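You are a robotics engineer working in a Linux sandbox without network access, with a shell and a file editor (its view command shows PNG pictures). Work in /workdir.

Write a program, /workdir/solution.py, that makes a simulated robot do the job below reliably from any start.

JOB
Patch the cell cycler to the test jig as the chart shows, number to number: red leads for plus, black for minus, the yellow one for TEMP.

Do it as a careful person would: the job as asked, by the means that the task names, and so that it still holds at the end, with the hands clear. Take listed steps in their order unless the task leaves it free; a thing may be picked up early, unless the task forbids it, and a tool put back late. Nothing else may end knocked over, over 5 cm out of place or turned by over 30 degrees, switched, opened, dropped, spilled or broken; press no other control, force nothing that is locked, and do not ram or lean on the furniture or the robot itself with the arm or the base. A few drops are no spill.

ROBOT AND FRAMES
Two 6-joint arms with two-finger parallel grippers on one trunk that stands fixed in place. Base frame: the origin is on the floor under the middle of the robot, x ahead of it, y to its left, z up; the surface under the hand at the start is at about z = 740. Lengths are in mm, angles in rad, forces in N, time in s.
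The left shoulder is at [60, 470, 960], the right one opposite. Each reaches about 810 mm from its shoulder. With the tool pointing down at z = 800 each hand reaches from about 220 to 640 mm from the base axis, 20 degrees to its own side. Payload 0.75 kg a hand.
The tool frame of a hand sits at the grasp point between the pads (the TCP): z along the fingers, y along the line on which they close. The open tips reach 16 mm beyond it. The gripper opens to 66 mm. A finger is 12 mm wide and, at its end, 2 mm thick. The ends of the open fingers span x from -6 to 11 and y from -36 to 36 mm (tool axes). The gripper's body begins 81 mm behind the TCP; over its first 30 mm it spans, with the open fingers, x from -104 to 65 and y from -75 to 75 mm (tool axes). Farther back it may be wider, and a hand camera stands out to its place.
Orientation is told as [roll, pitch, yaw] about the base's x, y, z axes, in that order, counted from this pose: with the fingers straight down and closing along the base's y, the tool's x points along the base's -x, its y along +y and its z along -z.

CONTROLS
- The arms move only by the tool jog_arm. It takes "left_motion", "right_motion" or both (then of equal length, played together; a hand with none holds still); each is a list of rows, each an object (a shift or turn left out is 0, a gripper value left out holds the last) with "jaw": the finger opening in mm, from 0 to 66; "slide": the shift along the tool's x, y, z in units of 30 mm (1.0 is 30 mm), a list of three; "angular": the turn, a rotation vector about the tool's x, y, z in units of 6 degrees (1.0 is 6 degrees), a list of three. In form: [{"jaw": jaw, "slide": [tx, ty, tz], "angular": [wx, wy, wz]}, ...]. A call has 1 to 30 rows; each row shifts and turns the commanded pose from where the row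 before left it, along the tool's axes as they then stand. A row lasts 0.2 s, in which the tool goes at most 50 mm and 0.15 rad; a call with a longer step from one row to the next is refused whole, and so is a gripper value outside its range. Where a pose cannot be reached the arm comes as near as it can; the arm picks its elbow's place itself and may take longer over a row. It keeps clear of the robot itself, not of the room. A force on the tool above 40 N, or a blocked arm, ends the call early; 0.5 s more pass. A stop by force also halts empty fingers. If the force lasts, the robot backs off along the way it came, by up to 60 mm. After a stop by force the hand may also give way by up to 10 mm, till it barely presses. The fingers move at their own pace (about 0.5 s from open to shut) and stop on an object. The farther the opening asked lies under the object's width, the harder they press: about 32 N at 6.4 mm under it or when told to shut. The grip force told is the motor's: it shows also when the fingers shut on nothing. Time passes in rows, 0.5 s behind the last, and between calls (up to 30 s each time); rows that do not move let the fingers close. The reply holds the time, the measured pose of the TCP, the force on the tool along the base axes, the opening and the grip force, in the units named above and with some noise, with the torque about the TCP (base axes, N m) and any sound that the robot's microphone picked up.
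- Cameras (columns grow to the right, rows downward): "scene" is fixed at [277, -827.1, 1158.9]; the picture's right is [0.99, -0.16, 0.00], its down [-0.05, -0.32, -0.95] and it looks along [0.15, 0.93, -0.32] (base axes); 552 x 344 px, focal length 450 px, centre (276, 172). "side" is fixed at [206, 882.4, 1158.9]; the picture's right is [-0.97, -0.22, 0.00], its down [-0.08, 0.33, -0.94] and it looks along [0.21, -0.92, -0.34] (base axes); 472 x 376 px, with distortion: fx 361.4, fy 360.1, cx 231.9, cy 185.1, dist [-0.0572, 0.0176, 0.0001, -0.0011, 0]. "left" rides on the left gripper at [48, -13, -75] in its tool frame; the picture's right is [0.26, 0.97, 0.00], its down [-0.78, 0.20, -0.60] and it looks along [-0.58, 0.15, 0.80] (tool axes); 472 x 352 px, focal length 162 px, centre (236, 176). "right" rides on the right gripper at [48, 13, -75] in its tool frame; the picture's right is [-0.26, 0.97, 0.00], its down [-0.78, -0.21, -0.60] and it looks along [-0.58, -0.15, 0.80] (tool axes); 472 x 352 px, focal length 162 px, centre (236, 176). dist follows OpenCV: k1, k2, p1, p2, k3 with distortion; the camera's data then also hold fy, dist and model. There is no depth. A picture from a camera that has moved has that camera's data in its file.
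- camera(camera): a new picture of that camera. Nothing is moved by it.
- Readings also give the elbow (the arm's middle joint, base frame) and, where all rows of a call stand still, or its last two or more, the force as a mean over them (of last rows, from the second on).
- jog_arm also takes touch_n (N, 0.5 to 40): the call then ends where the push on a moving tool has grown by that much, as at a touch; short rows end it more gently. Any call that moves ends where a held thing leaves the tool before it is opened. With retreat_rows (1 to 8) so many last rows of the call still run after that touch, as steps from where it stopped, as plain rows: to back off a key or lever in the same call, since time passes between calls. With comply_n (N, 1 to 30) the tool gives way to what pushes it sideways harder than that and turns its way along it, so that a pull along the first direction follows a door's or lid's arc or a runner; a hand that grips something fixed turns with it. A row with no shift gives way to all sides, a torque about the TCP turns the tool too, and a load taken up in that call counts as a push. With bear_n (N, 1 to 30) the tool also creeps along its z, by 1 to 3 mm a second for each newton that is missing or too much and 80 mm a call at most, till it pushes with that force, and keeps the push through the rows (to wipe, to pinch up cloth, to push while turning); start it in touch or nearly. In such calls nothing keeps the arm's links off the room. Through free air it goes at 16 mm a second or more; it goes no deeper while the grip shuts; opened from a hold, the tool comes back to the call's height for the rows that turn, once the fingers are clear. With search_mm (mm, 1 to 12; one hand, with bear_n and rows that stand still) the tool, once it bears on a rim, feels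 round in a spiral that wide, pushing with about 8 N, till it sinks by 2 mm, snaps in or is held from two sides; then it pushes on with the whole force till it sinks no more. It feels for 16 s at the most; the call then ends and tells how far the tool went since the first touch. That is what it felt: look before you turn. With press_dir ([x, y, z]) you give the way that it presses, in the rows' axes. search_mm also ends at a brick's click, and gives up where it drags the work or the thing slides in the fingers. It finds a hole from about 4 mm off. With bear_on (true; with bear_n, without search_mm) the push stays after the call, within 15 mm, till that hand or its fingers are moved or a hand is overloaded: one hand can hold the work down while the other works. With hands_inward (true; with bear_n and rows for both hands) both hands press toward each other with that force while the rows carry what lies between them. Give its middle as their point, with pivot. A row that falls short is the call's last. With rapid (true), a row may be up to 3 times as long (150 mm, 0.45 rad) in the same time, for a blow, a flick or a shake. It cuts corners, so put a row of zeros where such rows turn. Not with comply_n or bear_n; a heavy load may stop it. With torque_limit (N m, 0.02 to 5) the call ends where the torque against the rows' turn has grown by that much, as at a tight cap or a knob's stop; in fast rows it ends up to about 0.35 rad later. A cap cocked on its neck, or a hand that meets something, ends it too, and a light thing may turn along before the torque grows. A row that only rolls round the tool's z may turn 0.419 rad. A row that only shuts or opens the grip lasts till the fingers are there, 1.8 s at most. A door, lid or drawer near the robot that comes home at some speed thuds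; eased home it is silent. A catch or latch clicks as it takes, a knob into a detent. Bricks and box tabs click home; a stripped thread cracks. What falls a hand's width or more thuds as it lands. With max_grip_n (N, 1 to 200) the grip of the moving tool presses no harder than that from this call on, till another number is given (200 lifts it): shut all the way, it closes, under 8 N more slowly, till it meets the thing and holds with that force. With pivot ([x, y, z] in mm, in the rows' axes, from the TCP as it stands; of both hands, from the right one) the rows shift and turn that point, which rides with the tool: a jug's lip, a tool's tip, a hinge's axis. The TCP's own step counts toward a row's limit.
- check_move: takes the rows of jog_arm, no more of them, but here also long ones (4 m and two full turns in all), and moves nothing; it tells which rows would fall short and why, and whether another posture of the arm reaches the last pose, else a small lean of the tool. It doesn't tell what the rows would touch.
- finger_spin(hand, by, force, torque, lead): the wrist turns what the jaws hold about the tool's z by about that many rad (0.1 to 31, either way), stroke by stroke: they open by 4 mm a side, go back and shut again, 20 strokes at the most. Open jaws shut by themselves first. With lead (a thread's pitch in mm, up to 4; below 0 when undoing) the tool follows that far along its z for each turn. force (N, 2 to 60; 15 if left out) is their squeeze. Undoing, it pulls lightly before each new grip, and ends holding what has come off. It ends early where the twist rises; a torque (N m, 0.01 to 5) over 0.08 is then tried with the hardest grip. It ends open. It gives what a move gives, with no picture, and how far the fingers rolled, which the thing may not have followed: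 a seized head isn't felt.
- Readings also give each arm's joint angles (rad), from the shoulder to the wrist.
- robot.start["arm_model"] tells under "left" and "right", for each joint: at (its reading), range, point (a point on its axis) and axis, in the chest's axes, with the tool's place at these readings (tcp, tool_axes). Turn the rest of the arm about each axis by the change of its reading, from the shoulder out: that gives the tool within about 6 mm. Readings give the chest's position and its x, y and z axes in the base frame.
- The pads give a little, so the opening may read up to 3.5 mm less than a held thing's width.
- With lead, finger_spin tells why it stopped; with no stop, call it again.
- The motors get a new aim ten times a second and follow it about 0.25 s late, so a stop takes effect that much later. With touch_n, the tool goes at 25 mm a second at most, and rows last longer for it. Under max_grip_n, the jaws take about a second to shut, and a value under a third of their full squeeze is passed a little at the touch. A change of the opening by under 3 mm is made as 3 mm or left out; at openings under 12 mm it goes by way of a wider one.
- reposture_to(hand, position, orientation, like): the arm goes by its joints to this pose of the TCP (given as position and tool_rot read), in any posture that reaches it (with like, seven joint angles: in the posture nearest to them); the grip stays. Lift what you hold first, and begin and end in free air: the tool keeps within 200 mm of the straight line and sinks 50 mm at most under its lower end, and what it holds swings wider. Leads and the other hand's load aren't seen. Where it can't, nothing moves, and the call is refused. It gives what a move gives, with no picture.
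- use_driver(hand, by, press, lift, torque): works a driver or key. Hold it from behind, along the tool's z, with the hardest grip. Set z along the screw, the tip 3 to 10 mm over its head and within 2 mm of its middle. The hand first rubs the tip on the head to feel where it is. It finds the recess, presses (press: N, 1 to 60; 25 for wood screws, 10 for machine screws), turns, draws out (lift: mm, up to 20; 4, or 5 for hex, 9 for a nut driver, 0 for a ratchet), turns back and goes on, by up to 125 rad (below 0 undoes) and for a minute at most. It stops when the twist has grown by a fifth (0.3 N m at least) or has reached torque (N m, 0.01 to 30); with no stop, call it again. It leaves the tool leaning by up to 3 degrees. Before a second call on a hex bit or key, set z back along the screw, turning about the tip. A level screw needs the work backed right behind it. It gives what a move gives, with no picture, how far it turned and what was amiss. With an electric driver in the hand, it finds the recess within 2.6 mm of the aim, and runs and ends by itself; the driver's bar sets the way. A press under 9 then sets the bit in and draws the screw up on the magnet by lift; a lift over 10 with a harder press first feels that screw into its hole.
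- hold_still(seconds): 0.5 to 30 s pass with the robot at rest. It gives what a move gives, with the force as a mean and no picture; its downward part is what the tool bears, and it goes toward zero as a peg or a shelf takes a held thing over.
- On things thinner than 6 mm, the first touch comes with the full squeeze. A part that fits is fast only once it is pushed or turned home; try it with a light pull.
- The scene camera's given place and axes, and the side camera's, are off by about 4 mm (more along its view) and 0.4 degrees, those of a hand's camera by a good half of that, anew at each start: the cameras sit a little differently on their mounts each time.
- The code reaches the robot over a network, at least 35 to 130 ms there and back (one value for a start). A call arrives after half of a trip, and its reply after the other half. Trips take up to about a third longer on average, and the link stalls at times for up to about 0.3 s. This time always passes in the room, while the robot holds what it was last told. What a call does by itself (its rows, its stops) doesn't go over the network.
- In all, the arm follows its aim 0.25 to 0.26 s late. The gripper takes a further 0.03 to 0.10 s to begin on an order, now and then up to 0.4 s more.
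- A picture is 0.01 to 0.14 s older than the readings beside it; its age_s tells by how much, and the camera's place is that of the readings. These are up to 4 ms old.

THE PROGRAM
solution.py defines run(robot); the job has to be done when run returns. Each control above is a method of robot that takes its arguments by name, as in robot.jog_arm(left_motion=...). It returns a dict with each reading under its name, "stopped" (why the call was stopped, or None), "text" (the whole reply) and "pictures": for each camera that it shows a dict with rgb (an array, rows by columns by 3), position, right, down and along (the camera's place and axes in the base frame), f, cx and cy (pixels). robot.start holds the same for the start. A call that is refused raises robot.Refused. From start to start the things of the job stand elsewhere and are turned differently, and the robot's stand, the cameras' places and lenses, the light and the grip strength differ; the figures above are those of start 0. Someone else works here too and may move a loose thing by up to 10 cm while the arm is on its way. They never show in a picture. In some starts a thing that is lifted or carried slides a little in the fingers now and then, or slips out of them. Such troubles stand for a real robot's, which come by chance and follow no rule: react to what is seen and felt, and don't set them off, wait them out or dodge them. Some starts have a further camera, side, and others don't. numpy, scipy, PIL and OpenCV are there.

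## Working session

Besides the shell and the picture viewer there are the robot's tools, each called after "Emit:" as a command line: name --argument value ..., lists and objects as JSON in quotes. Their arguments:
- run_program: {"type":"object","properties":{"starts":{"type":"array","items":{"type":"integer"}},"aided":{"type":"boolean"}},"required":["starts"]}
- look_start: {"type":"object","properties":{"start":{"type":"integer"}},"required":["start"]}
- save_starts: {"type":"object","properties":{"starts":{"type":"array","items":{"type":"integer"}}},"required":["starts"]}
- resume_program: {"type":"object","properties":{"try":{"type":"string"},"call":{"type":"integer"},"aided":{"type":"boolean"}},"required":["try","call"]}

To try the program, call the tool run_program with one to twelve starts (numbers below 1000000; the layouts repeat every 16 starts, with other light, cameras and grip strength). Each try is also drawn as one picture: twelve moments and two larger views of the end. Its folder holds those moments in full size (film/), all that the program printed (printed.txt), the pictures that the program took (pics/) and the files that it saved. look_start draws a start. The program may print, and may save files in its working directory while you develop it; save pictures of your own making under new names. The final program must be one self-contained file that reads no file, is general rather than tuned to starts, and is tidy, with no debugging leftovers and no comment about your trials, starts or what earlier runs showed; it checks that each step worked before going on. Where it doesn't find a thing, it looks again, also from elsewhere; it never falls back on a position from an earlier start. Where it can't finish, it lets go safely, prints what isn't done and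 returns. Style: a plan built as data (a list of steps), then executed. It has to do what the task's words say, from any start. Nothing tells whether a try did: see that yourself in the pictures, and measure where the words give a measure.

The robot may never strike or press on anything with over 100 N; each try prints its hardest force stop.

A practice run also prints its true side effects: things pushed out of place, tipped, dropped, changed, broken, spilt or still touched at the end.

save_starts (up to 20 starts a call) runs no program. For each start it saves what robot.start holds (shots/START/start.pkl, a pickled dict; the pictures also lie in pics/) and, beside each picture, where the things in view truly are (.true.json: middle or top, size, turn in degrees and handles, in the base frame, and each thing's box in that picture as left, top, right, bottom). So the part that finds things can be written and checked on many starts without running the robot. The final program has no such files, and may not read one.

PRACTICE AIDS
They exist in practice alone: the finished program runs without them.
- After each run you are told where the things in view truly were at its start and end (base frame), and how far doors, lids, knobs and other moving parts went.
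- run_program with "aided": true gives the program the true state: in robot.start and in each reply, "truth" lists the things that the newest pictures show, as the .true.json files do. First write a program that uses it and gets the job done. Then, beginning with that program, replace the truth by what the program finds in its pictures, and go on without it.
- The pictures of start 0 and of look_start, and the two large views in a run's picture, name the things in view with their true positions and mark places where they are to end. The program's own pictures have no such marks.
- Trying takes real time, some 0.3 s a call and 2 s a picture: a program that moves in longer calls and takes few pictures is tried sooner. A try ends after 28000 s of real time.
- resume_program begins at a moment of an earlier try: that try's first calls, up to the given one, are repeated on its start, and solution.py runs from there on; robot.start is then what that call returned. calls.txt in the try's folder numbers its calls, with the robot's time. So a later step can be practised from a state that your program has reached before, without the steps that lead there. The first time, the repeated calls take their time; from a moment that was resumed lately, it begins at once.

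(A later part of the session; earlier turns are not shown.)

```bash
cd /workdir && cat src/10_geom.py src/20_world.py
```

```text
"""Patch the cell cycler to the test jig, number to number: red for plus, black for minus, yellow for TEMP.

For each lead, one hand picks a plug off the table and raises it, and the other takes the plug that then
hangs free. The left hand plugs into the cycler and the right one into the jig: each wipes its pin over
the socket until it catches, and pushes until it snaps. The hand cameras find the boxes and plugs, and
every picture that shows sockets also corrects the arms' readings. Lengths are in mm, angles in rad.
"""
from collections import Counter
from contextlib import suppress
from itertools import product

import numpy as np
import cv2
from scipy.spatial.transform import Rotation

# ---------------------------------------------------------------- geometry

HANDS = ('left', 'right')
X, Y, Z = np.eye(3)
TOOL_DOWN = np.diag([-1., 1., -1.])
TOOL_IN_WRIST = np.array([[0., 0, 1], [0, 1, 0], [-1, 0, 0]])
UPPER_ARM = np.array([60., 0, 300])
FOREARM, HAND_LENGTH = 300., 199.7
SIDE = {'left': -1, 'right': 1}
deg = np.radians


def turn(vector):
    return cv2.Rodrigues(np.asarray(vector, float))[0]


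def turn_vector(R):
    return Rotation.from_matrix(R).as_rotvec()


def unit(v):
    return v / (np.linalg.norm(v, axis=-1, keepdims=True) + 1e-12)


def norm(v):
    return np.linalg.norm(v, axis=-1)


def wrap(angle):
    return (angle + np.pi) % (2 * np.pi) - np.pi


def heading(yaw):
    return np.array([np.cos(yaw), np.sin(yaw), 0.])


class Chain:
    """Kinematics of one arm, with six joint angles from the shoulder out."""

    def __init__(self, hand, start):
        model = start['arm_model'][hand]
        self.sign = SIDE[hand]
        self.shoulder = np.round(start['chest position']) + model['point'][1]
        self.low, self.high = np.delete(model['range'], 2, axis=0).T

    def pose(self, q):
        R = turn(self.sign * q[0] * Z) @ turn(q[1] * Y)
        p = self.shoulder + R @ UPPER_ARM
        R = R @ turn((q[2] - np.pi / 2) * Y)
        p = p + FOREARM * R[:, 0]
        R = R @ turn(self.sign * q[3] * X) @ turn(q[4] * Y) @ turn(self.sign * q[5] * X)
        return p + HAND_LENGTH * R[:, 0], R @ TOOL_IN_WRIST

    def joints(self, p, R, near=None):
        """Angles for a pose, the wrist bent as in `near`; out of reach the elbow is straight."""
        w = p - HAND_LENGTH * R[:, 2] - self.shoulder
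        upper, crank = norm(UPPER_ARM), np.arctan2(UPPER_ARM[0], UPPER_ARM[2])
        bend = np.arccos(np.clip((w @ w - upper ** 2 - FOREARM ** 2) / (2 * upper * FOREARM), -1, 1))
        swing = np.arctan2(w[1], w[0])
        lean = (np.arctan2(norm(w[:2]), w[2])
                - np.arctan2(FOREARM * np.sin(bend), upper + FOREARM * np.cos(bend)))
        M = (turn(swing * Z) @ turn((lean + bend - np.pi / 2) * Y)).T @ R @ TOOL_IN_WRIST.T
        q = np.array([self.sign * swing, lean - crank, bend + crank,
                      self.sign * np.arctan2(M[1, 0], -M[2, 0]), np.arccos(np.clip(M[0, 0], -1, 1)),
                      self.sign * np.arctan2(M[0, 1], M[0, 2])])
        other = np.r_[q[:3], wrap(q[3] + np.pi), -q[4], wrap(q[5] + np.pi)]
        return other if near is not None and norm(other - near) < norm(q - near) else q

    def jacobian(self, q, point=np.zeros(3)):
        """Shift of a tool-frame point (rows 0-2) and turn of the tool (rows 3-5) per joint."""
        p, R = self.pose(q)
        moved = [self.pose(q + step) for step in 1e-5 * np.eye(6)]
        return np.array([np.r_[a + B @ point - p - R @ point, turn_vector(B @ R.T)] for a, B in moved]).T / 1e-5


class View:
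    """A picture and the pose of the camera that took it; pixel centres are whole numbers."""

    def __init__(self, picture, pose=None):
        self.picture = picture
        self.rgb = np.asarray(picture['rgb'], np.float32)
        self.focal = np.array([picture['f'], picture.get('fy', picture['f'])])
        self.centre = np.array([picture['cx'], picture['cy']]) - .5
        self.dist = picture.get('dist')
        self.p, self.R = pose or (np.array(picture['position'], float),
                                  np.array([picture[k] for k in ('right', 'down', 'along')], float).T)

    def depth(self, points):
        return (points - self.p) @ self.R[:, 2]

    def pixel(self, points):
        c = (points - self.p) @ self.R
        xy = c[..., :2] / np.maximum(c[..., 2:], 1.)
        if self.dist is not None:
            k1, k2, p1, p2, k3 = self.dist
            x, y = xy[..., 0], xy[..., 1]
            r = x * x + y * y
            gain = 1 + k1 * r + k2 * r ** 2 + k3 * r ** 3
            xy = np.stack([x * gain + 2 * p1 * x * y + p2 * (r + 2 * x * x),
                           y * gain + p1 * (r + 2 * y * y) + 2 * p2 * x * y], -1)
        return xy * self.focal + self.centre

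    def ray(self, uv):
        xy = (np.asarray(uv, float) - self.centre) / self.focal
        return unit(np.concatenate([xy, np.ones_like(xy[..., :1])], -1) @ self.R.T)

    def on_level(self, uv, z):
        ray = self.ray(uv)
        return self.p + ray * (z - self.p[2]) / ray[..., 2:]


def robust_step(r, J, prior, away, widths, trust=1.):
    """Least-squares step that discounts outliers, and the information matrix behind it."""
    step = np.zeros(len(away))
    for width in widths:
        weight = trust / (1 + ((r + J @ step) / width) ** 2) ** 2
        information = prior + J.T * weight @ J
        step = -np.linalg.solve(information, prior @ away + J.T * weight @ r)
    return step, information


def sample(image, uv):
    """Bilinear values of an image at pixels of any shape; NaN outside."""
    count = uv[..., 0].size
    grid = np.zeros((count // 512 + 1, 512, 2), np.float32)
    grid.reshape(-1, 2)[:count] = np.clip(uv, -9, 9999).reshape(-1, 2)
    values = cv2.remap(image, grid, None, cv2.INTER_LINEAR, borderValue=(np.nan,) * 4)
    return values.reshape(-1, *image.shape[2:])[:count].reshape(uv.shape[:-1] + image.shape[2:])


# ---------------------------------------------------------------- boxes and calibration

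TABLE = 740.
BOXES = ('cycler', 'jig')
BOX_TOP = {'cycler': TABLE + 67.5, 'jig': TABLE + 42.5}
BOX_OUTLINE = {'cycler': ((-51, -142), (109, 98)), 'jig': ((-51, -142), (169, 98))}
SOCKETS = {f'{n}{pole}': (x, 115. - 46 * n) for pole, x in (('+', 21.), ('-', -21.)) for n in (1, 2, 3, 4)}
SOCKETS['TEMP'] = (-1., -115.)
PATTERN = np.array([complex(*xy) for xy in SOCKETS.values()])
SOCKET_RADIUS = 10.35
COLOUR = {name: {'+': 'red', '-': 'black'}.get(name[-1], 'yellow') for name in SOCKETS}
ALL_SOCKETS = [(box, name) for box in BOXES for name in SOCKETS]
RING = np.array([heading(a) for a in np.arange(32) * np.pi / 16])

# Outline of the finger nearer to the hand's camera, and of the other: tool x, outward from the pad, tool z.
FINGER_EDGES = np.array([[(-22.1, 5.65, -44.14), (-.85, -.16, 15.76), (8.72, .35, 17.33), (16.65, 18.4, -23.08)],
                         [(-22.91, 6.23, -43.65), (-1.05, 0, 15.61), (8.81, .41, 16.31), (15.96, 15.32, -18.74)]])


def round_spots(rgb):
    """Colour and pixel of every red, yellow or dark elliptic spot."""
    r, g, b = np.moveaxis(rgb, -1, 0)
    value = rgb.max(-1)
    masks = {'red': (r > 1.35 * g) & (r > 1.2 * b) & (r > 60) & (g < 1.5 * b + 10),
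             'yellow': (r > 1.3 * b) & (g > 1.2 * b) & (r > .9 * g) & (r > 80) & (r < 1.6 * g),
             'black': value < .62 * cv2.morphologyEx(value, cv2.MORPH_CLOSE, np.ones((31, 31)))}
    spots = []
    for colour, mask in masks.items():
        outlines, tree = cv2.findContours(mask.astype(np.uint8), cv2.RETR_CCOMP, cv2.CHAIN_APPROX_NONE)
        for k, outline in enumerate(outlines):
            if tree[0][k][3] < 0 and len(outline) >= 16:
                centre, axes, _ = cv2.fitEllipse(outline)
                if min(axes) > max(5, .4 * max(axes)) and abs(
                        cv2.contourArea(outline) / (np.pi / 4 * axes[0] * axes[1]) - 1) < .08:
                    spots.append((colour, np.array(centre)))
    return spots


def rising_edges(image, uv, normal, reach):
    """Near each pixel, where the image brightens most along a normal, and whether it clearly does."""
    steps = np.arange(-reach - 1, reach + 1.01, .25)
    values = sample(image, uv[..., None, :] + steps[:, None] * normal[..., None, :])
    rise, steps = np.nan_to_num(values[..., 6:] - values[..., :-6]), steps[3:-3]
    peak, top = rise.argmax(-1), rise.max(-1)
    weight = np.maximum(rise - .5 * top[..., None], 0) * (abs(steps - steps[peak][..., None]) < 1.6)
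    shift = weight @ steps / (weight.sum(-1) + 1e-9)
    return (uv + shift[..., None] * normal,
            np.isfinite(values).all(-1) & (top > 18) & (peak > 1) & (peak < len(steps) - 2))


def socket_edges(view, centres, reach):
    """Points on the sockets' rims: socket, place on the rim, pixel and outward normal."""
    rim = view.pixel(centres[:, None] + SOCKET_RADIUS * RING)
    spoke = rim - view.pixel(centres)[:, None]
    tangent = np.roll(rim, -1, 1) - np.roll(rim, 1, 1)
    normal = unit(tangent[..., ::-1] * [1, -1])
    normal *= np.sign((spoke * normal).sum(-1, keepdims=True))
    uv, valid = rising_edges(view.rgb[..., 2], rim, normal, reach)
    valid &= ((view.depth(centres) > 30) & (norm(spoke).min(1) > 2.2))[:, None]
    return *np.nonzero(valid), uv[valid], normal[valid]


def rim_contrast(view, centres):
    """How clearly the picture shows a socket round each of these points (0 to 1)."""
    inner, outer = (sample(view.rgb[..., 2], view.pixel(centres[..., None, :] + radius * RING[::2]))
                    for radius in (SOCKET_RADIUS - 2.5, SOCKET_RADIUS + 2.5))
    return np.maximum(np.nan_to_num(np.clip((outer - inner) / (outer + 20) * 3, -1, 1)).mean(-1), 0) ** 2


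def finger_outline(hand, opening, onward=0.):
    """Tool-frame points along the straight edges of both fingers."""
    spacing = np.linspace(.03, .95, 20), np.linspace(.2, .8, 6), np.linspace(.08, .95, 14)
    corners = (FINGER_EDGES + opening / 2 * Y) * [[[1, SIDE[hand], 1]], [[1, -SIDE[hand], 1]]]
    return np.concatenate([a + np.c_[u + onward] * (b - a)
                           for line in corners for a, b, u in zip(line, line[1:], spacing)])


class World:
    """Kalman estimate of both boxes' places and of each arm's joint and camera errors."""

    ARM_SPREAD = np.r_[.02, .02, .02, .06, .06, .08,        # joint offsets
                       .002, .003, .003, .008, .008, .01,   # joint play, new after every long move
                       3., 3., 3.,                          # offset of the position reading
                       1.6, 1.6, 2.2, .005, .005, .005]     # camera mount
    BOX_SPREAD = np.array([60., 60., .3])

    def __init__(self, start):
        self.chain = {hand: Chain(hand, start) for hand in HANDS}
        self.mount = {}
        for hand in HANDS:
            tool = Rotation.from_euler('xyz', start[hand + '_tool_rot']).as_matrix() @ TOOL_DOWN
            self.mount[hand] = (np.array([47.65, 12.65 * SIDE[hand], -75.]),
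                                turn(turn_vector(tool.T @ View(start['pictures'][hand]).R)))
        self.part = {'cycler': np.arange(3), 'jig': np.arange(3, 6),
                     'left': np.arange(6, 27), 'right': np.arange(27, 48)}
        self.state = np.zeros(48)
        self.cov = np.diag(np.r_[self.BOX_SPREAD, self.BOX_SPREAD, self.ARM_SPREAD, self.ARM_SPREAD] ** 2)
        self.found = set()

    def tool(self, hand, q, state=None):
        """True pose of the tool at read joint angles."""
        e = (self.state if state is None else state)[self.part[hand]]
        p, R = self.chain[hand].pose(q + e[:6] + e[6:12])
        return p + e[12:15], R

    def joints(self, hand, p, R, near=None):
        """Joint readings at which the tool truly has this pose."""
        e = self.state[self.part[hand]]
        return self.chain[hand].joints(p - e[12:15], R, near) - e[:6] - e[6:12]

    def camera_in_tool(self, hand, state=None):
        e = (self.state if state is None else state)[self.part[hand]]
        return self.mount[hand][0] + e[15:18], turn(e[18:]) @ self.mount[hand][1]

    def camera(self, hand, q, state=None):
        p, R = self.tool(hand, q, state)
        offset, axes = self.camera_in_tool(hand, state)
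        return p + R @ offset, R @ axes

    def box(self, box, state=None):
        x, y, yaw = (self.state if state is None else state)[self.part[box]]
        return np.array([x, y, BOX_TOP[box]]), turn(yaw * Z)

    def socket(self, box, name):
        p, R = self.box(box)
        return p + R[:, :2] @ SOCKETS[name]

    def sockets(self, state=None):
        local = np.array(list(SOCKETS.values()))
        return np.concatenate([p + local @ R[:, :2].T for p, R in (self.box(b, state) for b in BOXES)])

    def beside_boxes(self, points):
        """Which points lie clear of both boxes, seen from above."""
        clear = np.ones(len(points), bool)
        for box, (low, high) in BOX_OUTLINE.items():
            p, R = self.box(box)
            local = (points - p) @ R[:, :2]
            clear &= ~((local > low) & (local < high)).all(1)
        return clear

    def on_table(self, points):
        return (points[:, 0] > 180) & (points[:, 1] < 360) & self.beside_boxes(points)

    def loosen(self, hand, travel):
        """The joints' play is known the less the farther they have moved."""
        play = self.part[hand][6:12]
        keep = np.exp(-travel / .25)
        self.state[play] *= keep
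        self.cov[play] *= keep
        self.cov[:, play] *= keep
        self.cov[play, play] += (1 - keep ** 2) * self.ARM_SPREAD[6:12] ** 2

    def jostle(self, box, amount=1):
        """A box that was touched may have shifted a little."""
        self.cov[self.part[box], self.part[box]] += (amount * np.array([1.5, 1.5, .012])) ** 2

    def solve(self, hand, misfit, state=None, rounds=4):
        """Robust iterated Kalman step for residuals given in standard deviations."""
        used = np.r_[np.arange(6), self.part[hand]]
        state = (self.state if state is None else state).copy()
        prior = np.linalg.inv(self.cov)
        for _ in range(rounds):
            r = misfit(state)
            J = np.zeros((len(r), len(state)))
            for k in used:
                nudged = state.copy()
                nudged[k] += 1e-5
                J[:, k] = (misfit(nudged) - r) / 1e-5
            step, information = robust_step(r, J, prior, state - self.state, (20, 8, 4, 2, 1, 1, 1))
            state += step
        return state, np.linalg.inv(information)

    def fit_mount(self, hand, view, opening):
        """Find how the camera sits on the hand from the outline of the open fingers."""
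        points, grey = finger_outline(hand, opening), view.rgb.mean(-1)
        view.p, view.R = self.camera_in_tool(hand)
        uv = view.pixel(points).reshape(2, -1, 2)
        normal = unit(view.pixel(finger_outline(hand, opening, .01)) - view.pixel(points))[:, ::-1] * [1, -1]
        normal *= np.sign((normal * (uv - uv.mean(1, keepdims=True)).reshape(-1, 2)).sum(1, keepdims=True))
        shifted = view.pixel(points - np.mgrid[-6:7., -6:7., -7:8.].reshape(3, -1).T[:, None])
        inner, outer = (sample(np.log(grey + 10), shifted + side * normal) for side in (-2, 2))
        uv, state = shifted[np.nan_to_num(np.clip(outer - inner, -.5, .5)).sum(1).argmax()], self.state

        def outline(s):
            view.p, view.R = self.camera_in_tool(hand, s)
            return view.pixel(points)

        for reach in (4., 2.5):
            found, valid = rising_edges(grey, uv, normal, reach)
            state, cov = self.solve(hand, lambda s: ((outline(s) - found) * normal).sum(1)[valid] / .6, state, 2)
            uv = outline(state)
        if (valid & (abs(((uv - found) * normal).sum(1)) < .6)).mean() > .6:
            self.state, self.cov = state, cov

    def find_boxes(self, hand, q, view):
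        """Match the socket pattern to the round spots of a picture; returns the boxes seen."""
        spots = round_spots(view.rgb)
        if len(spots) < 5:
            return []
        uv = np.array([s[1] for s in spots])
        alike = np.array([[COLOUR[name] == s[0] for s in spots] for name in SOCKETS])
        index, pixels, seen = [], [], []
        for b, box in enumerate(BOXES):
            places = view.on_level(uv, BOX_TOP[box])
            around = np.nan_to_num(sample(view.rgb, view.pixel(places[:, None] + 14 * RING)))
            r, g, bl = np.median(around, axis=1).T
            fits = alike & (view.ray(uv)[:, 2] < -.2) & ((bl > 1.3 * r) == (box == 'jig')) & (g < 1.25 * bl)
            w = places[:, 0] + 1j * places[:, 1]
            pairs, best = np.argwhere(fits), (0,)
            for i, m in pairs:
                for j, n in pairs[pairs[:, 0] > i]:
                    spin = (w[n] - w[m]) / (PATTERN[j] - PATTERN[i])
                    if abs(abs(spin) - 1) < .2 and spin.real > 0:
                        origin = w[m] - spin * PATTERN[i]
                        gap = np.where(fits, abs((origin + spin * PATTERN)[:, None] - w), 99)
                        score = np.maximum(0, 1 - (gap.min(1) / 9) ** 2).sum()
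                        if score > best[0]:
                            best = (score, origin, spin, gap)
            if best[0] < 4.5:
                continue
            _, origin, spin, gap = best
            hit = np.flatnonzero(gap.min(1) < 9)
            if 8 not in hit and len(set(hit % 4)) < 4:
                continue
            part, place = self.part[box], np.array([origin.real, origin.imag, np.angle(spin)])
            if box not in self.found:
                self.state[part] = place
                self.cov[part], self.cov[:, part] = 0, 0
                self.cov[part, part] = self.BOX_SPREAD ** 2
                self.found.add(box)
            seen.append(box)
            index += list(9 * b + hit)
            pixels += list(uv[gap.argmin(1)[hit]])

        def misfit(state, spread):
            view.p, view.R = self.camera(hand, q, state)
            return (view.pixel(self.sockets(state)[index]) - pixels).ravel() / spread

        if seen:
            rough, _ = self.solve(hand, lambda s: misfit(s, 6.))
            self.state, self.cov = self.solve(hand, lambda s: misfit(s, 1.5), rough)
            view.p, view.R = self.camera(hand, q)
        return seen

    def best_shift(self, view):
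        """The shift of the camera, by up to a centimetre, that lays the sockets best on the picture."""
        centres = self.sockets()
        centres = centres[(view.depth(centres) > 30) & np.isfinite(sample(view.rgb[..., 2], view.pixel(centres)))]
        centres = centres[np.argsort(norm(centres - view.p))[:6]]
        shifts = np.mgrid[-10:11:2., -10:11:2., -8:9:1.].reshape(3, -1).T
        return shifts[(rim_contrast(view, centres - shifts[:, None]).sum(1) - norm(shifts) / 60).argmax()]

    def search_box(self, box, view):
        """Take a box to stand where its sockets show best, within a hand's width of its last place."""
        part = self.part[box]
        rims = rim_contrast(view, self.box(box)[0] + np.mgrid[-240:241:2., -240:241:2., :1].T[0])
        changes = np.mgrid[-110:111:2.5, -110:111:2.5, -.6:.6:.025].reshape(3, -1).T
        places = np.c_[changes @ [1, 1j, 0]] + np.c_[np.exp(1j * (self.state[part[2]] + changes[:, 2]))] * PATTERN
        self.state[part] += changes[sample(rims, np.dstack([places.real, places.imag]) / 2 + 120).sum(1).argmax()]
        self.jostle(box, 3)

    def track(self, hand, q, view):
        """Refine the estimate on the sockets' rims; returns the share of each rim that fits."""
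        self.cov[np.arange(6), np.arange(6)] += np.tile([.1, .1, .0005], 2) ** 2
        shown, state, cov = np.zeros(len(ALL_SOCKETS)), self.state, self.cov
        view.p = view.p + self.best_shift(view)
        for reach in (3.5, 2.):
            socket, place, uv, normal = socket_edges(view, self.sockets(state), reach)
            if len(socket) < 25:
                shown[:] = 0
                break

            def misfit(s):
                view.p, view.R = self.camera(hand, q, s)
                rim = self.sockets(s)[socket] + SOCKET_RADIUS * RING[place]
                return ((view.pixel(rim) - uv) * normal).sum(1) / .9

            state, cov = self.solve(hand, misfit, state, rounds=2)
            shown = np.bincount(socket[abs(misfit(state)) < .8], minlength=len(shown)) / len(RING)
        if (shown > .55).sum() >= 2 or shown.max() > .7:
            self.state, self.cov = state, cov
        else:
            shown[:] = 0
        view.p, view.R = self.camera(hand, q)
        return dict(zip(ALL_SOCKETS, shown))
```

```bash
cd /workdir && cat src/30_plugs.py src/40_arms.py
```

```text
# ---------------------------------------------------------------- seeing plugs

PIN_TIP, BODY_FRONT = 26., 12.                   # along a plug, from its middle
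PLUG_RADIUS = 5.6
GRIP = -11.                                      # where the fingers hold it
SEEN = .58                                       # least score of a match that counts

# A finger as two convex pieces: tool x, distance outward from the pad, tool z.
FINGER = [np.array(piece, float) for piece in (
    [(8, 0, 16), (-4, 0, 16), (8, 2.5, 16), (-4, 2.5, 16), (19, 5.5, -38), (19, 22, -38),
     (-29, 8, -57), (-29, 28, -57), (12, 8, -60), (12, 28, -60)],
    [(19, 5.5, -38), (19, 24, -38), (26, 6, -47), (26, 28, -47), (27, 7, -56), (27, 30, -56),
     (20, 8, -80), (20, 30, -80), (-29, 8, -57), (-29, 28, -57), (-29, 8, -100), (-29, 30, -100)])]

# Stretches of a plug's outline: along, across, and the outward direction in the same terms.
OUTLINE = np.array(
    [[(s, side * PLUG_RADIUS, 0, side) for s in along]
     for along in ((-15, -12, -8, -4), (1, 4, 7, 10)) for side in (-1, 1)]
    + [[(s, side * r, 0, side) for s, r in ((-20, 3.4), (-22, 3.), (-24, 2.7), (-27.5, 1.6))] for side in (-1, 1)]
    + [[(BODY_FRONT, side * r, 1, 0) for r in (3., 3.6, 4.2, 4.8)] for side in (-1, 1)]
    + [[(s, side * 1.7, 0, side) for s in (17, 19, 21)] + [(PIN_TIP - .1, side * .5, 1, 0)] for side in (-1, 1)])
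PIN = slice(8, 10)

# Body, cable sleeve and pin as convex pieces.
PLUG_PIECES = [np.concatenate([s * X + r * np.roll(RING, 1, 1) for s, r in piece]) for piece in (
    ((-17.1, 5.53), (12.2, 5.53)), ((-25.6, 2.38), (-17.1, 3.9)), ((12.2, 1.63), (24., 1.63), (25.8, .92)))]
SCATTER = np.random.default_rng(0).uniform(-1, 1, (240, 5)) * (np.arange(240) > 0)[:, None]


def ramp(value, low, high):
    return np.clip((value - low) / (high - low), 0, 1)


def colour_maps(rgb):
    """For each lead colour, how much every pixel looks like it (0 to 1)."""
    r, g, b = np.moveaxis(cv2.GaussianBlur(rgb, (0, 0), .6) + 6, -1, 0)
    hue = (g - b) / np.maximum(r - b, 1)
    return {'red': ramp(r / g, 1.15, 1.6) * ramp(r / b, 1.1, 1.4) * ramp(hue, .5, .3),
            'yellow': ramp(g / b, 1.2, 1.55) * ramp(r / g, .8, .95) * ramp(hue, .35, .55),
            'black': (ramp(g / r, 1.75, 1.35) * ramp(r / g, 1.6, 1.25) * ramp(b / r, 1.9, 1.5)
                      * ramp(g / b, 1.5, 1.25) * ramp(g, 140, 95))}


def finger_mask(picture, camera, opening):
    """Pixels that the hand's own fingers cover."""
    view = View(picture, camera)
    mask = np.zeros(view.rgb.shape[:2], np.uint8)
    for side in (-1, 1):
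        for piece in FINGER:
            corners = view.pixel((piece + opening / 2 * Y) * [1, side, 1])
            cv2.fillConvexPoly(mask, cv2.convexHull(np.round(corners).astype(np.int32)), 1)
    return mask > 0


def beyond_body(points):
    """Which plug-frame points are not on the body's sides, where the fingers cast their shade."""
    return (points[:, 0] < -17) | (points[:, 0] > BODY_FRONT)


class Plug:
    """A plug's colour, its middle, the direction of its pin and how well it was seen."""

    def __init__(self, colour, centre, axis, score=0.):
        self.colour, self.centre, self.axis, self.score = colour, centre, axis, score

    def at(self, along):
        return self.centre + along * self.axis

    def seen_from(self, p, R):
        return Plug(self.colour, R.T @ (self.centre - p), R.T @ self.axis, self.score)

    @property
    def yaw(self):
        return np.arctan2(self.axis[1], self.axis[0])


class HandView(View):
    """A hand camera's picture, prepared for matching plugs; the fingers are left out."""

    def __init__(self, picture, pose, camera, opening):
        super().__init__(picture, pose)
        hidden = np.where(finger_mask(picture, camera, opening), np.nan, 0).astype(np.float32)
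        self.shade = np.log(cv2.GaussianBlur(self.rgb, (0, 0), .5) + 15) + hidden[..., None]
        self.like = {colour: like + hidden for colour, like in colour_maps(self.rgb).items()}

    def evidence(self, colour, centres, axes, gap):
        """Per pose and point of the outline: how clearly the picture shows that edge (0 to 1)."""
        across = unit(np.cross(axes, centres - self.p))
        lip = np.cross(axes, across) * np.sign(((centres - self.p) * axes).sum(1) + BODY_FRONT)[:, None]
        frame = np.stack([axes, across, lip], 1)
        s, t, ds, dt = OUTLINE.reshape(-1, 4).T
        bulge = np.sqrt(PLUG_RADIUS ** 2 - t * t) * (s == BODY_FRONT)

        def values(image, outward):
            points = centres[:, None] + np.c_[s + outward * ds, t + outward * dt, bulge] @ frame
            return sample(image, self.pixel(points).reshape(-1, *OUTLINE.shape[:2], 2))

        contrast = norm(values(self.shade, gap) - values(self.shade, -gap))
        like = values(self.like[colour], -2.2)
        beyond = np.nan_to_num(values(self.like[colour], 2.6))
        like = like * (1 - .5 * beyond)
        like[:, PIN] = 1 - .7 * like[:, PIN]
        return like * np.tanh(contrast / .3) * (1 + .2 * contrast)

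    def match(self, colour, centres, axes, gap=1.8):
        """How well plugs at these poses fit the picture; about 1 for a clear one."""
        parts = np.nan_to_num(self.evidence(colour, centres, axes, gap), nan=.25).mean(-1)
        return np.exp(np.log(parts + .05).mean(-1)) - .05

    def score(self, plug):
        return self.match(plug.colour, plug.centre[None], plug.axis[None])[0]

    def refine(self, plug, shifts, leans=()):
        """The best fitting pose within the given shifts of the middle and changes of the axis."""
        shifts, leans = np.array(shifts), np.reshape(leans, (-1, 3))
        centre, axis = plug.centre, plug.axis
        for scale, gap in ((1, 1.8), (.6, 1.5), (.35, 1.1), (.2, .8), (.1, .7)):
            centres = centre + scale * SCATTER[:, :len(shifts)] @ shifts
            axes = unit(axis + scale * SCATTER[:, 5 - len(leans):] @ leans)
            best = np.argsort(-self.match(plug.colour, centres, axes, gap))[:5]
            centre, axis = centres[best].mean(0), unit(axes[best].mean(0))
        return Plug(plug.colour, centre, axis, self.score(Plug(plug.colour, centre, axis)))

    def frame(self, plug):
        """A plug's axes: along it, across the line of sight, and away from the camera."""
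        side = unit(np.cross(plug.centre - self.p, plug.axis))
        return np.array([plug.axis, side, np.cross(plug.axis, side)])

    def silhouette(self, centre, frame):
        """A plug's outline, a point to each pixel of its length: plug-frame points and picture normals."""
        points, normals, body = [], [], None
        for piece in PLUG_PIECES:
            uv = self.pixel(centre + piece @ frame).astype(np.float32)
            hull = cv2.convexHull(uv, returnPoints=False).ravel()
            piece, uv = piece[np.r_[hull, hull[0]]], uv[np.r_[hull, hull[0]]]
            sides = np.diff(uv, axis=0)
            length = np.r_[0, np.cumsum(norm(sides))]
            for u in np.interp(np.arange(length[-1] - .1), length, np.arange(len(uv))):
                k = int(u)
                if body is None or cv2.pointPolygonTest(body, (uv[k] + (u - k) * sides[k]).tolist(), True) < -1.5:
                    points.append(piece[k] + (u - k) * (piece[k + 1] - piece[k]))
                    normals.append(unit(sides[k])[::-1] * [1, -1])
            body = uv if body is None else body
        return np.array(points), np.array(normals)

    def edges(self, uv, normal, reach):
        """The strongest change of colour along each normal, and how far to trust it (0 to 1)."""
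        steps = np.arange(-reach - 1.5, reach + 1.51, .25)
        values = sample(self.rgb, uv[:, None] + steps[:, None] * normal[:, None])
        change, steps = np.nan_to_num(norm(values[:, 4:] - values[:, :-4])), steps[2:-2]
        near = change * (abs(steps) <= reach)
        peak, top = steps[near.argmax(1)], near.max(1)
        weight = np.maximum(change - .5 * top[:, None], 0) * (abs(steps - peak[:, None]) < 1.1)
        return uv + np.c_[weight @ steps / (weight.sum(1) + 1e-9)] * normal, ramp(top, 12, 60) * (abs(peak) < reach)

    def measure(self, plug, spread):
        """Fit a near plug's outline to the picture's edges; `spread` is the doubt of its distance and tilt."""
        start = self.frame(plug)
        x, prior = np.zeros(6), np.diag(np.array([3, 1.5, *spread, .04, .15]) ** -2.)

        def pose(x):
            frame = turn([0, x[3], x[4]]) @ start
            return plug.at(GRIP) + x[:3] @ start - GRIP * frame[0], frame

        def outline(x):
            centre, frame = pose(x)
            return self.pixel(centre + points @ frame) + x[5] * normal

        for reach in (3, 2, 1.5, 1.5):
            points, normal = self.silhouette(*pose(x))
            found, trust = self.edges(outline(x), normal, reach)
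            trust *= beyond_body(points)
            r, *nudged = (((outline(x + dx) - found) * normal).sum(1) / .35 for dx in 1e-4 * np.eye(7, 6, -1))
            x = x + robust_step(r, (nudged - r).T / 1e-4, prior, x, (8, 4, 2, 1.5, 1.5), trust ** 2)[0]
        centre, frame = pose(x)
        return Plug(plug.colour, centre, frame[0], plug.score)

    def fit(self, plug):
        """How much of a near plug's pin and sleeve lies on edges of the picture (0 to 1)."""
        frame = self.frame(plug)
        points, normal = self.silhouette(plug.centre, frame)
        uv = self.pixel(plug.centre + points @ frame)
        found, trust = self.edges(uv, normal, 1.5)
        along = unit(self.pixel(plug.at(5)) - self.pixel(plug.centre))
        return np.average(trust * np.exp(-(((uv - found) * normal).sum(1) / .6) ** 2),
                          weights=beyond_body(points) * (1 + 2 * abs(normal @ along)))

    def without_glints(self, colour, size):
        """A colour's map with narrow gaps closed; `size` is in pixels a millimetre."""
        return cv2.morphologyEx(np.nan_to_num(self.like[colour]), cv2.MORPH_CLOSE, np.ones((int(5 * size) | 1,) * 2))

    def lying_plugs(self, colour, level, inside):
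        """Plugs of one colour on a level surface, at places for which inside() holds."""
        size = self.focal[0] / max(self.p[2] - level, 60)
        like = self.without_glints(colour, size)
        solid = cv2.blur(like, (int(6 * size) | 1,) * 2) > .6
        stride = max(1, int(2.4 * size))
        seeds = np.argwhere(solid[::stride, ::stride])[:, ::-1] * stride
        seeds = self.on_level(seeds[self.ray(seeds)[:, 2] < -.55], level + PLUG_RADIUS)
        seeds = seeds[inside(seeds)]
        around = sample(self.shade, self.pixel(seeds[:, None] + 10 * RING))
        apart = np.nan_to_num(norm(around - sample(self.shade, self.pixel(seeds))[:, None]), nan=1) > .2
        along = sample(like, self.pixel(seeds[:, None] + 9 * RING)) > .4
        seed, way = np.nonzero(np.roll(apart, 8, 1) & np.roll(apart, -8, 1) & along & np.roll(along, 16, 1))
        centres, axes, plugs = seeds[seed], RING[way], []
        score = self.match(colour, centres, axes) if len(seed) else np.zeros(1)
        while score.max() > .45:
            k = score.argmax()
            ways = [self.refine(Plug(colour, centres[k] + shift * axes[k], way * axes[k]),
                                [2.5 * X, 2.5 * Y], .12 * np.cross(Z, axes[k])) for way, shift in ((1, 0), (-1, -8))]
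            plugs.append(max(ways, key=lambda plug: plug.score + .3 * self.shine(plug)))
            offset = centres - centres[k]
            score[(abs(offset @ axes[k]) < 28) & (norm(np.cross(offset, axes[k])) < 8)] = 0
        return [plug for plug in plugs if plug.score > SEEN]

    def shine(self, plug):
        """How much whiter the pin is than the body."""
        pin, body = (sample(self.shade, self.pixel(plug.at(np.c_[along]))).min(1).mean()
                     for along in ([16, 19, 22], [-9, -3, 3]))
        return np.nan_to_num(pin - body)

    def crowded(self, plug):
        """Whether another lead runs so close beside a lying plug that the fingers would take it along."""
        along, across = np.array([[15, 18, 21], [-24, -27, -30]]), np.c_[[-1, 1]] * np.arange(6, 14.1, .5)
        points = plug.at(along[..., None, None, None]) + across[..., None] * np.cross(Z, plug.axis) - 4 * Z
        return np.nan_to_num(sample(sum(self.like.values()), self.pixel(points))).max(-1).mean(1).min(0).max() > .65

    def stands(self, colour, socket):
        """Whether a plug of this colour stands in a socket."""
        body = np.mgrid[6:27:4, -2.5:3:2.5].reshape(2, -1).T @ [Z, unit(np.cross(Z, socket - self.p))]
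        return np.nan_to_num(sample(self.like[colour], self.pixel(socket + body))).mean() > .55

    def blobs(self, colour, distance):
        """How much each pixel lies in a patch of this colour that is about as wide as a plug."""
        size = self.focal[0] / distance
        solid = cv2.blur(self.without_glints(colour, size), (int(10 * size) | 1,) * 2)
        return solid - .8 * cv2.morphologyEx(solid, cv2.MORPH_OPEN, np.ones((int(24 * size) | 1,) * 2))

    def follow(self, plug, reach, lean=.06):
        """A free plug's pose in this picture, when it is known within a few millimetres."""
        ahead = unit(plug.centre - self.p)
        side = unit(np.cross(plug.axis, ahead))
        centres = plug.centre + np.mgrid[-reach:reach + 1, -reach:reach + 1].reshape(2, -1).T @ [side, plug.axis]
        best = centres[self.match(plug.colour, centres, np.tile(plug.axis, (len(centres), 1))).argmax()]
        return self.refine(Plug(plug.colour, best, plug.axis), [6 * ahead, 1.2 * side, 1.5 * plug.axis], lean * side)


def hanging_plug(views, colour, near):
    """The plug that hangs near a place, from two pictures taken well apart."""
    blobs = [view.blobs(colour, view.depth(near)) for view in views]

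    def cover(points):
        return np.prod([np.nan_to_num(sample(b, view.pixel(points))) for b, view in zip(blobs, views)], 0)

    seeds = near + np.mgrid[-60:61:2., -60:61:2., -40:61:3.].reshape(3, -1).T
    seeds = seeds[np.argsort(-cover(seeds))[:900]]
    leans = np.mgrid[-1:1.01:.125, -1:1.01:.125].reshape(2, -1).T
    axes = np.array([turn([*lean, 0]) @ -Z for lean in leans if norm(lean) <= 1])
    seeds, axes = np.repeat(seeds, len(axes), 0), np.tile(axes, (len(seeds), 1))
    best = np.argsort(-cover(seeds) - cover(seeds - 11 * axes) - cover(seeds + 11 * axes))[:6000]
    centres, axes = (seeds + 4 * axes)[best], axes[best]
    best = np.prod([view.match(colour, centres, axes) for view in views], 0).argmax()
    plugs = [view.follow(Plug(colour, centres[best], axes[best]), 4, .15) for view in views]
    rays = [unit(plug.centre - view.p) for plug, view in zip(plugs, views)]
    axis = unit(np.cross(*(np.cross(ray, plug.axis) for ray, plug in zip(rays, plugs))))
    across = [np.eye(3) - np.outer(ray, ray) for ray in rays]
    centre = np.linalg.solve(sum(across), sum(A @ view.p for A, view in zip(across, views)))
    return Plug(colour, centre, -axis * np.sign(axis[2]), min(plug.score for plug in plugs))

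# ---------------------------------------------------------------- moving the arms

TILT = deg(33)                                               # of a held plug against the tool's x
STIFFNESS = 1000. * np.array([350, 200, 600, 100, 150, 40])  # N mm per rad, for each joint
STILL = np.array([.4, .4, .6, 4, 2, 4]) / 1000               # joint steps too small to be worth taking


class Mishap(Exception):
    """Something did not work; the step goes on from whatever the hands then hold."""


def picking(yaw, tilt=TILT):
    """Tool axes to take a lying plug; the camera is on the pin's side and looks down."""
    return turn(yaw * Z) @ turn(-tilt * Y) @ turn(np.pi * Z) @ TOOL_DOWN


def plugging(yaw):
    """Tool axes to hold a plug pin down; the camera is underneath and looks ahead."""
    return turn(yaw * Z) @ turn((TILT - np.pi / 2) * Y) @ TOOL_DOWN


class Arm:
    """One arm: its readings, the joint angles it aims at, and the plug it holds (tool frame)."""

    def __init__(self, robot, world, hand):
        self.robot, self.world, self.hand = robot, world, hand
        self.chain, self.inward = world.chain[hand], SIDE[hand]
        self.other = self.plug = self.q = None
        self.faults, self.trim, self.snapped = 0, 0., False
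        self.read(robot.start)
        self.aim = self.q

    def read(self, reply):
        p, angles, joints, self.force, self.torque, self.opening = (
            np.array(reply[f'{self.hand}_{key}'])
            for key in ('position', 'tool_rot', 'joint angles', 'force', 'wrist_torque', 'grip_width'))
        q = self.chain.joints(p, Rotation.from_euler('xyz', angles).as_matrix() @ TOOL_DOWN, np.delete(joints, 2))
        if self.q is not None:
            self.world.loosen(self.hand, abs(q - self.q).max())
        self.q = q

    @property
    def pose(self):
        return self.world.tool(self.hand, self.q)

    @property
    def tip(self):
        p, R = self.pose
        return p + R @ self.plug.at(PIN_TIP)

    def look(self, find=False):
        reply = self.robot.camera(camera=self.hand)
        self.snapped |= 'snap' in reply['text']
        picture = reply['pictures'][self.hand]
        view = HandView(picture, self.world.camera(self.hand, self.q),
                        self.world.camera_in_tool(self.hand), self.opening)
        if find:
            self.world.fit_mount(self.hand, View(picture), self.opening)
            self.world.find_boxes(self.hand, self.q, view)
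        view.rims = self.world.track(self.hand, self.q, view)
        return view

    def reaches(self, p, R):
        q = self.world.joints(self.hand, p, R)
        return q[2] > .45 and (q > self.chain.low + .1).all() and (q < self.chain.high - .1).all()

    def lag(self, q):
        """Reading minus aim of each joint, after it rose (row 0) or fell (row 1)."""
        reach = norm((self.chain.pose(q)[0] - self.chain.shoulder)[:2])
        sag = [np.interp(reach, (350, 550, 680), values) + 1000 * self.trim for values in ((-1, 2.5, 8), (28, 41, 58))]
        return np.array([[-3, sag[0], -3, -5, -8, -6], [4, sag[1], 15, 7, 6, 7]]) / 1000

    def gauge(self):
        """After the hand has sunk through free air, note how far the shoulder lags in this posture."""
        self.trim = np.clip(self.trim + (self.q - self.aim - self.lag(self.q)[0])[1], -.015, .015)

    def aims(self, path):
        """Aims that lead the joints along a path in spite of their friction."""
        q, lag, aims = self.q, self.q - self.aim, []
        for goal in path:
            moves = abs(goal - q) > STILL
            q, lag = np.where(moves, goal, q), np.where(moves, np.where(goal > q, *self.lag(goal)), lag)
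            aims.append(q - lag)
        return aims

    def line(self, p, R, count):
        p0, R0 = self.pose
        spin, path = turn_vector(R0.T @ R), [self.q]
        for u in eased(count):
            path.append(self.world.joints(self.hand, p0 + u * (p - p0), R0 @ turn(u * spin), path[-1]))
        return path[1:]

    def rows(self, aims):
        (p, R), rows = self.chain.pose(self.aim), []
        for to, axes in map(self.chain.pose, aims):
            spin = turn_vector(R.T @ axes)
            count = 1 + int(max(norm(to - p) / 48, norm(spin) / .145))
            rows += [{'slide': ((R @ turn(spin * k / count)).T @ (to - p) / count / 30).tolist(),
                      'angular': (spin / count / deg(6)).tolist()} for k in range(count)]
            p, R = to, axes
        return rows

    def note(self, reply, pressing=False):
        """Take in a reply; a lost plug is a mishap, and so is a stop unless the hand was pressing."""
        both = self, self.other
        self.snapped |= 'snap' in reply['text']
        for arm in both:
            arm.read(reply)
        if reply['stopped'] or 'out of reach' in reply['text']:
            for arm in both:
                arm.relax()
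        lost = [arm for arm in both if arm.plug and arm.opening < 1]
        for arm in lost:
            arm.plug = None
        if lost:
            raise Mishap('a plug slipped from the fingers')
        if reply['stopped'] and not pressing:
            raise Mishap(reply['stopped'])
        return reply

    def relax(self):
        """Set a known aim at which the arm rests where it is, after the robot has changed it."""
        self.aim = self.q
        with suppress(self.robot.Refused):
            self.read(self.reposture(self.q - self.lag(self.q).mean(0)))

    def reposture(self, aim):
        p, R = self.chain.pose(aim)
        reply = self.robot.reposture_to(
            hand=self.hand, position=p.tolist(), like=np.insert(aim, 2, 0).tolist(),
            orientation=Rotation.from_matrix(R @ TOOL_DOWN).as_euler('xyz').tolist())
        self.aim = aim
        return reply

    def travel(self, p, R):
        """Go by the joints, through free air."""
        q = self.world.joints(self.hand, np.asarray(p, float), R)
        if min(q[4], self.q[4]) < .25:
            with suppress(self.robot.Refused):
                return self.note(self.reposture(self.aims([q])[0]))
        steps = eased(3 + int(8 * abs(q - self.q).max() + norm(p - self.pose[0]) / 50))
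        return jog({self: self.aims([self.q + u * (q - self.q) for u in steps])})

    def move(self, p, R=None, **options):
        return move({self: (np.asarray(p, float), self.pose[1] if R is None else R)}, **options)

    def settle(self, p, R):
        """Close in on a pose nearby, learning from each miss how far the joints lag here."""
        goal = self.world.joints(self.hand, p, R, self.q)
        lag = self.lag(goal)
        for k in range(7):
            if norm(p - self.pose[0]) < 1.3 + .3 * k:
                break
            way, moves = ((goal < self.q).astype(int), np.arange(6)), abs(goal - self.q) > 2 * STILL
            aim = np.where(moves, goal - lag[way], self.aim)
            jog({self: [self.aim + u * (aim - self.aim) for u in (.5, .85, 1)]})
            lag[way] += .7 * moves * (self.q - goal)

    def jaw(self, opening):
        if opening:
            self.plug = None
        jog({self: [self.aim]}, opening)

    def bear(self, p, R, force):
        """Go to a pose close by while bearing down with this force."""
        goal = self.world.joints(self.hand, p, R, self.q)
        rising = ramp(goal - self.q, -2 * STILL, 2 * STILL)
        rising[1] = 1
        rose, fell = self.lag(goal)
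        aim = goal - fell - rising * (rose - fell) - force * self.chain.jacobian(goal, 10 * Z)[2] / STIFFNESS
        return jog({self: [self.aim + u * (aim - self.aim) for u in (.5, .85, 1)]}, pressing=True)

    def press(self, force):
        """Set the motors' torques so that the fingertips bear straight down with this force."""
        torques = self.chain.jacobian(self.q).T @ np.r_[self.force - force * Z, 1000 * self.torque]
        return jog({self: [self.aim + u * torques / STIFFNESS for u in (.6, 1)]}, pressing=True)

    def wipe(self, shift, stroke):
        """Slide the pin lightly to one side, the wrist at rest; the sinking shoulder sets the force."""
        J = self.chain.jacobian(self.q, self.plug.at(PIN_TIP))[:3, :3]
        across = unit(stroke * J[:, 0])
        aim = (self.q - np.where([stroke > 0, 1, 0, 0, 0, 0], *self.lag(self.q)))[:3]
        aim += np.linalg.solve(J, shift + abs(stroke) * across) + 1.8 * (across - Z) @ J / STIFFNESS[:3]
        aim = np.r_[aim, self.aim[3:]]
        jog({self: [(self.aim + aim) / 2, aim]})
        self.trim += .5 * np.clip(self.force[2] - 4.6, -2, 2) * abs(J[2, 1]) / STIFFNESS[1]


def eased(count):
    u = np.arange(1, count + 1) / count
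    return u * u * (3 - 2 * u)


def jog(aims, jaw=None, pressing=False):
    """Play each given arm's aims, all at the same time."""
    rows = {arm.hand + '_motion': arm.rows(path) for arm, path in aims.items()}
    count = max(map(len, rows.values()))
    grip = {} if jaw is None else {'jaw': jaw}
    rows = {key: [{**row, **grip} for row in some + [{}] * (count - len(some))] for key, some in rows.items()}
    for arm, path in aims.items():
        arm.aim = path[-1]
    for first in range(0, count, 30):
        arm.note(arm.robot.jog_arm(**{key: some[first:first + 30] for key, some in rows.items()}), pressing)
    if any(len(arm.rows([arm.q])) > 2 for arm in aims):
        raise Mishap('an arm did not follow its path')


def move(goals, step=25, jaw=None):
    """Take each given arm along a straight line to its pose."""
    count = 3 + int(max(max(1.5 * norm(p - arm.pose[0]) / step, 11 * norm(turn_vector(arm.pose[1].T @ R)))
                        for arm, (p, R) in goals.items()))
    return jog({arm: arm.aims(arm.line(p, R, count)) for arm, (p, R) in goals.items()}, jaw)
```

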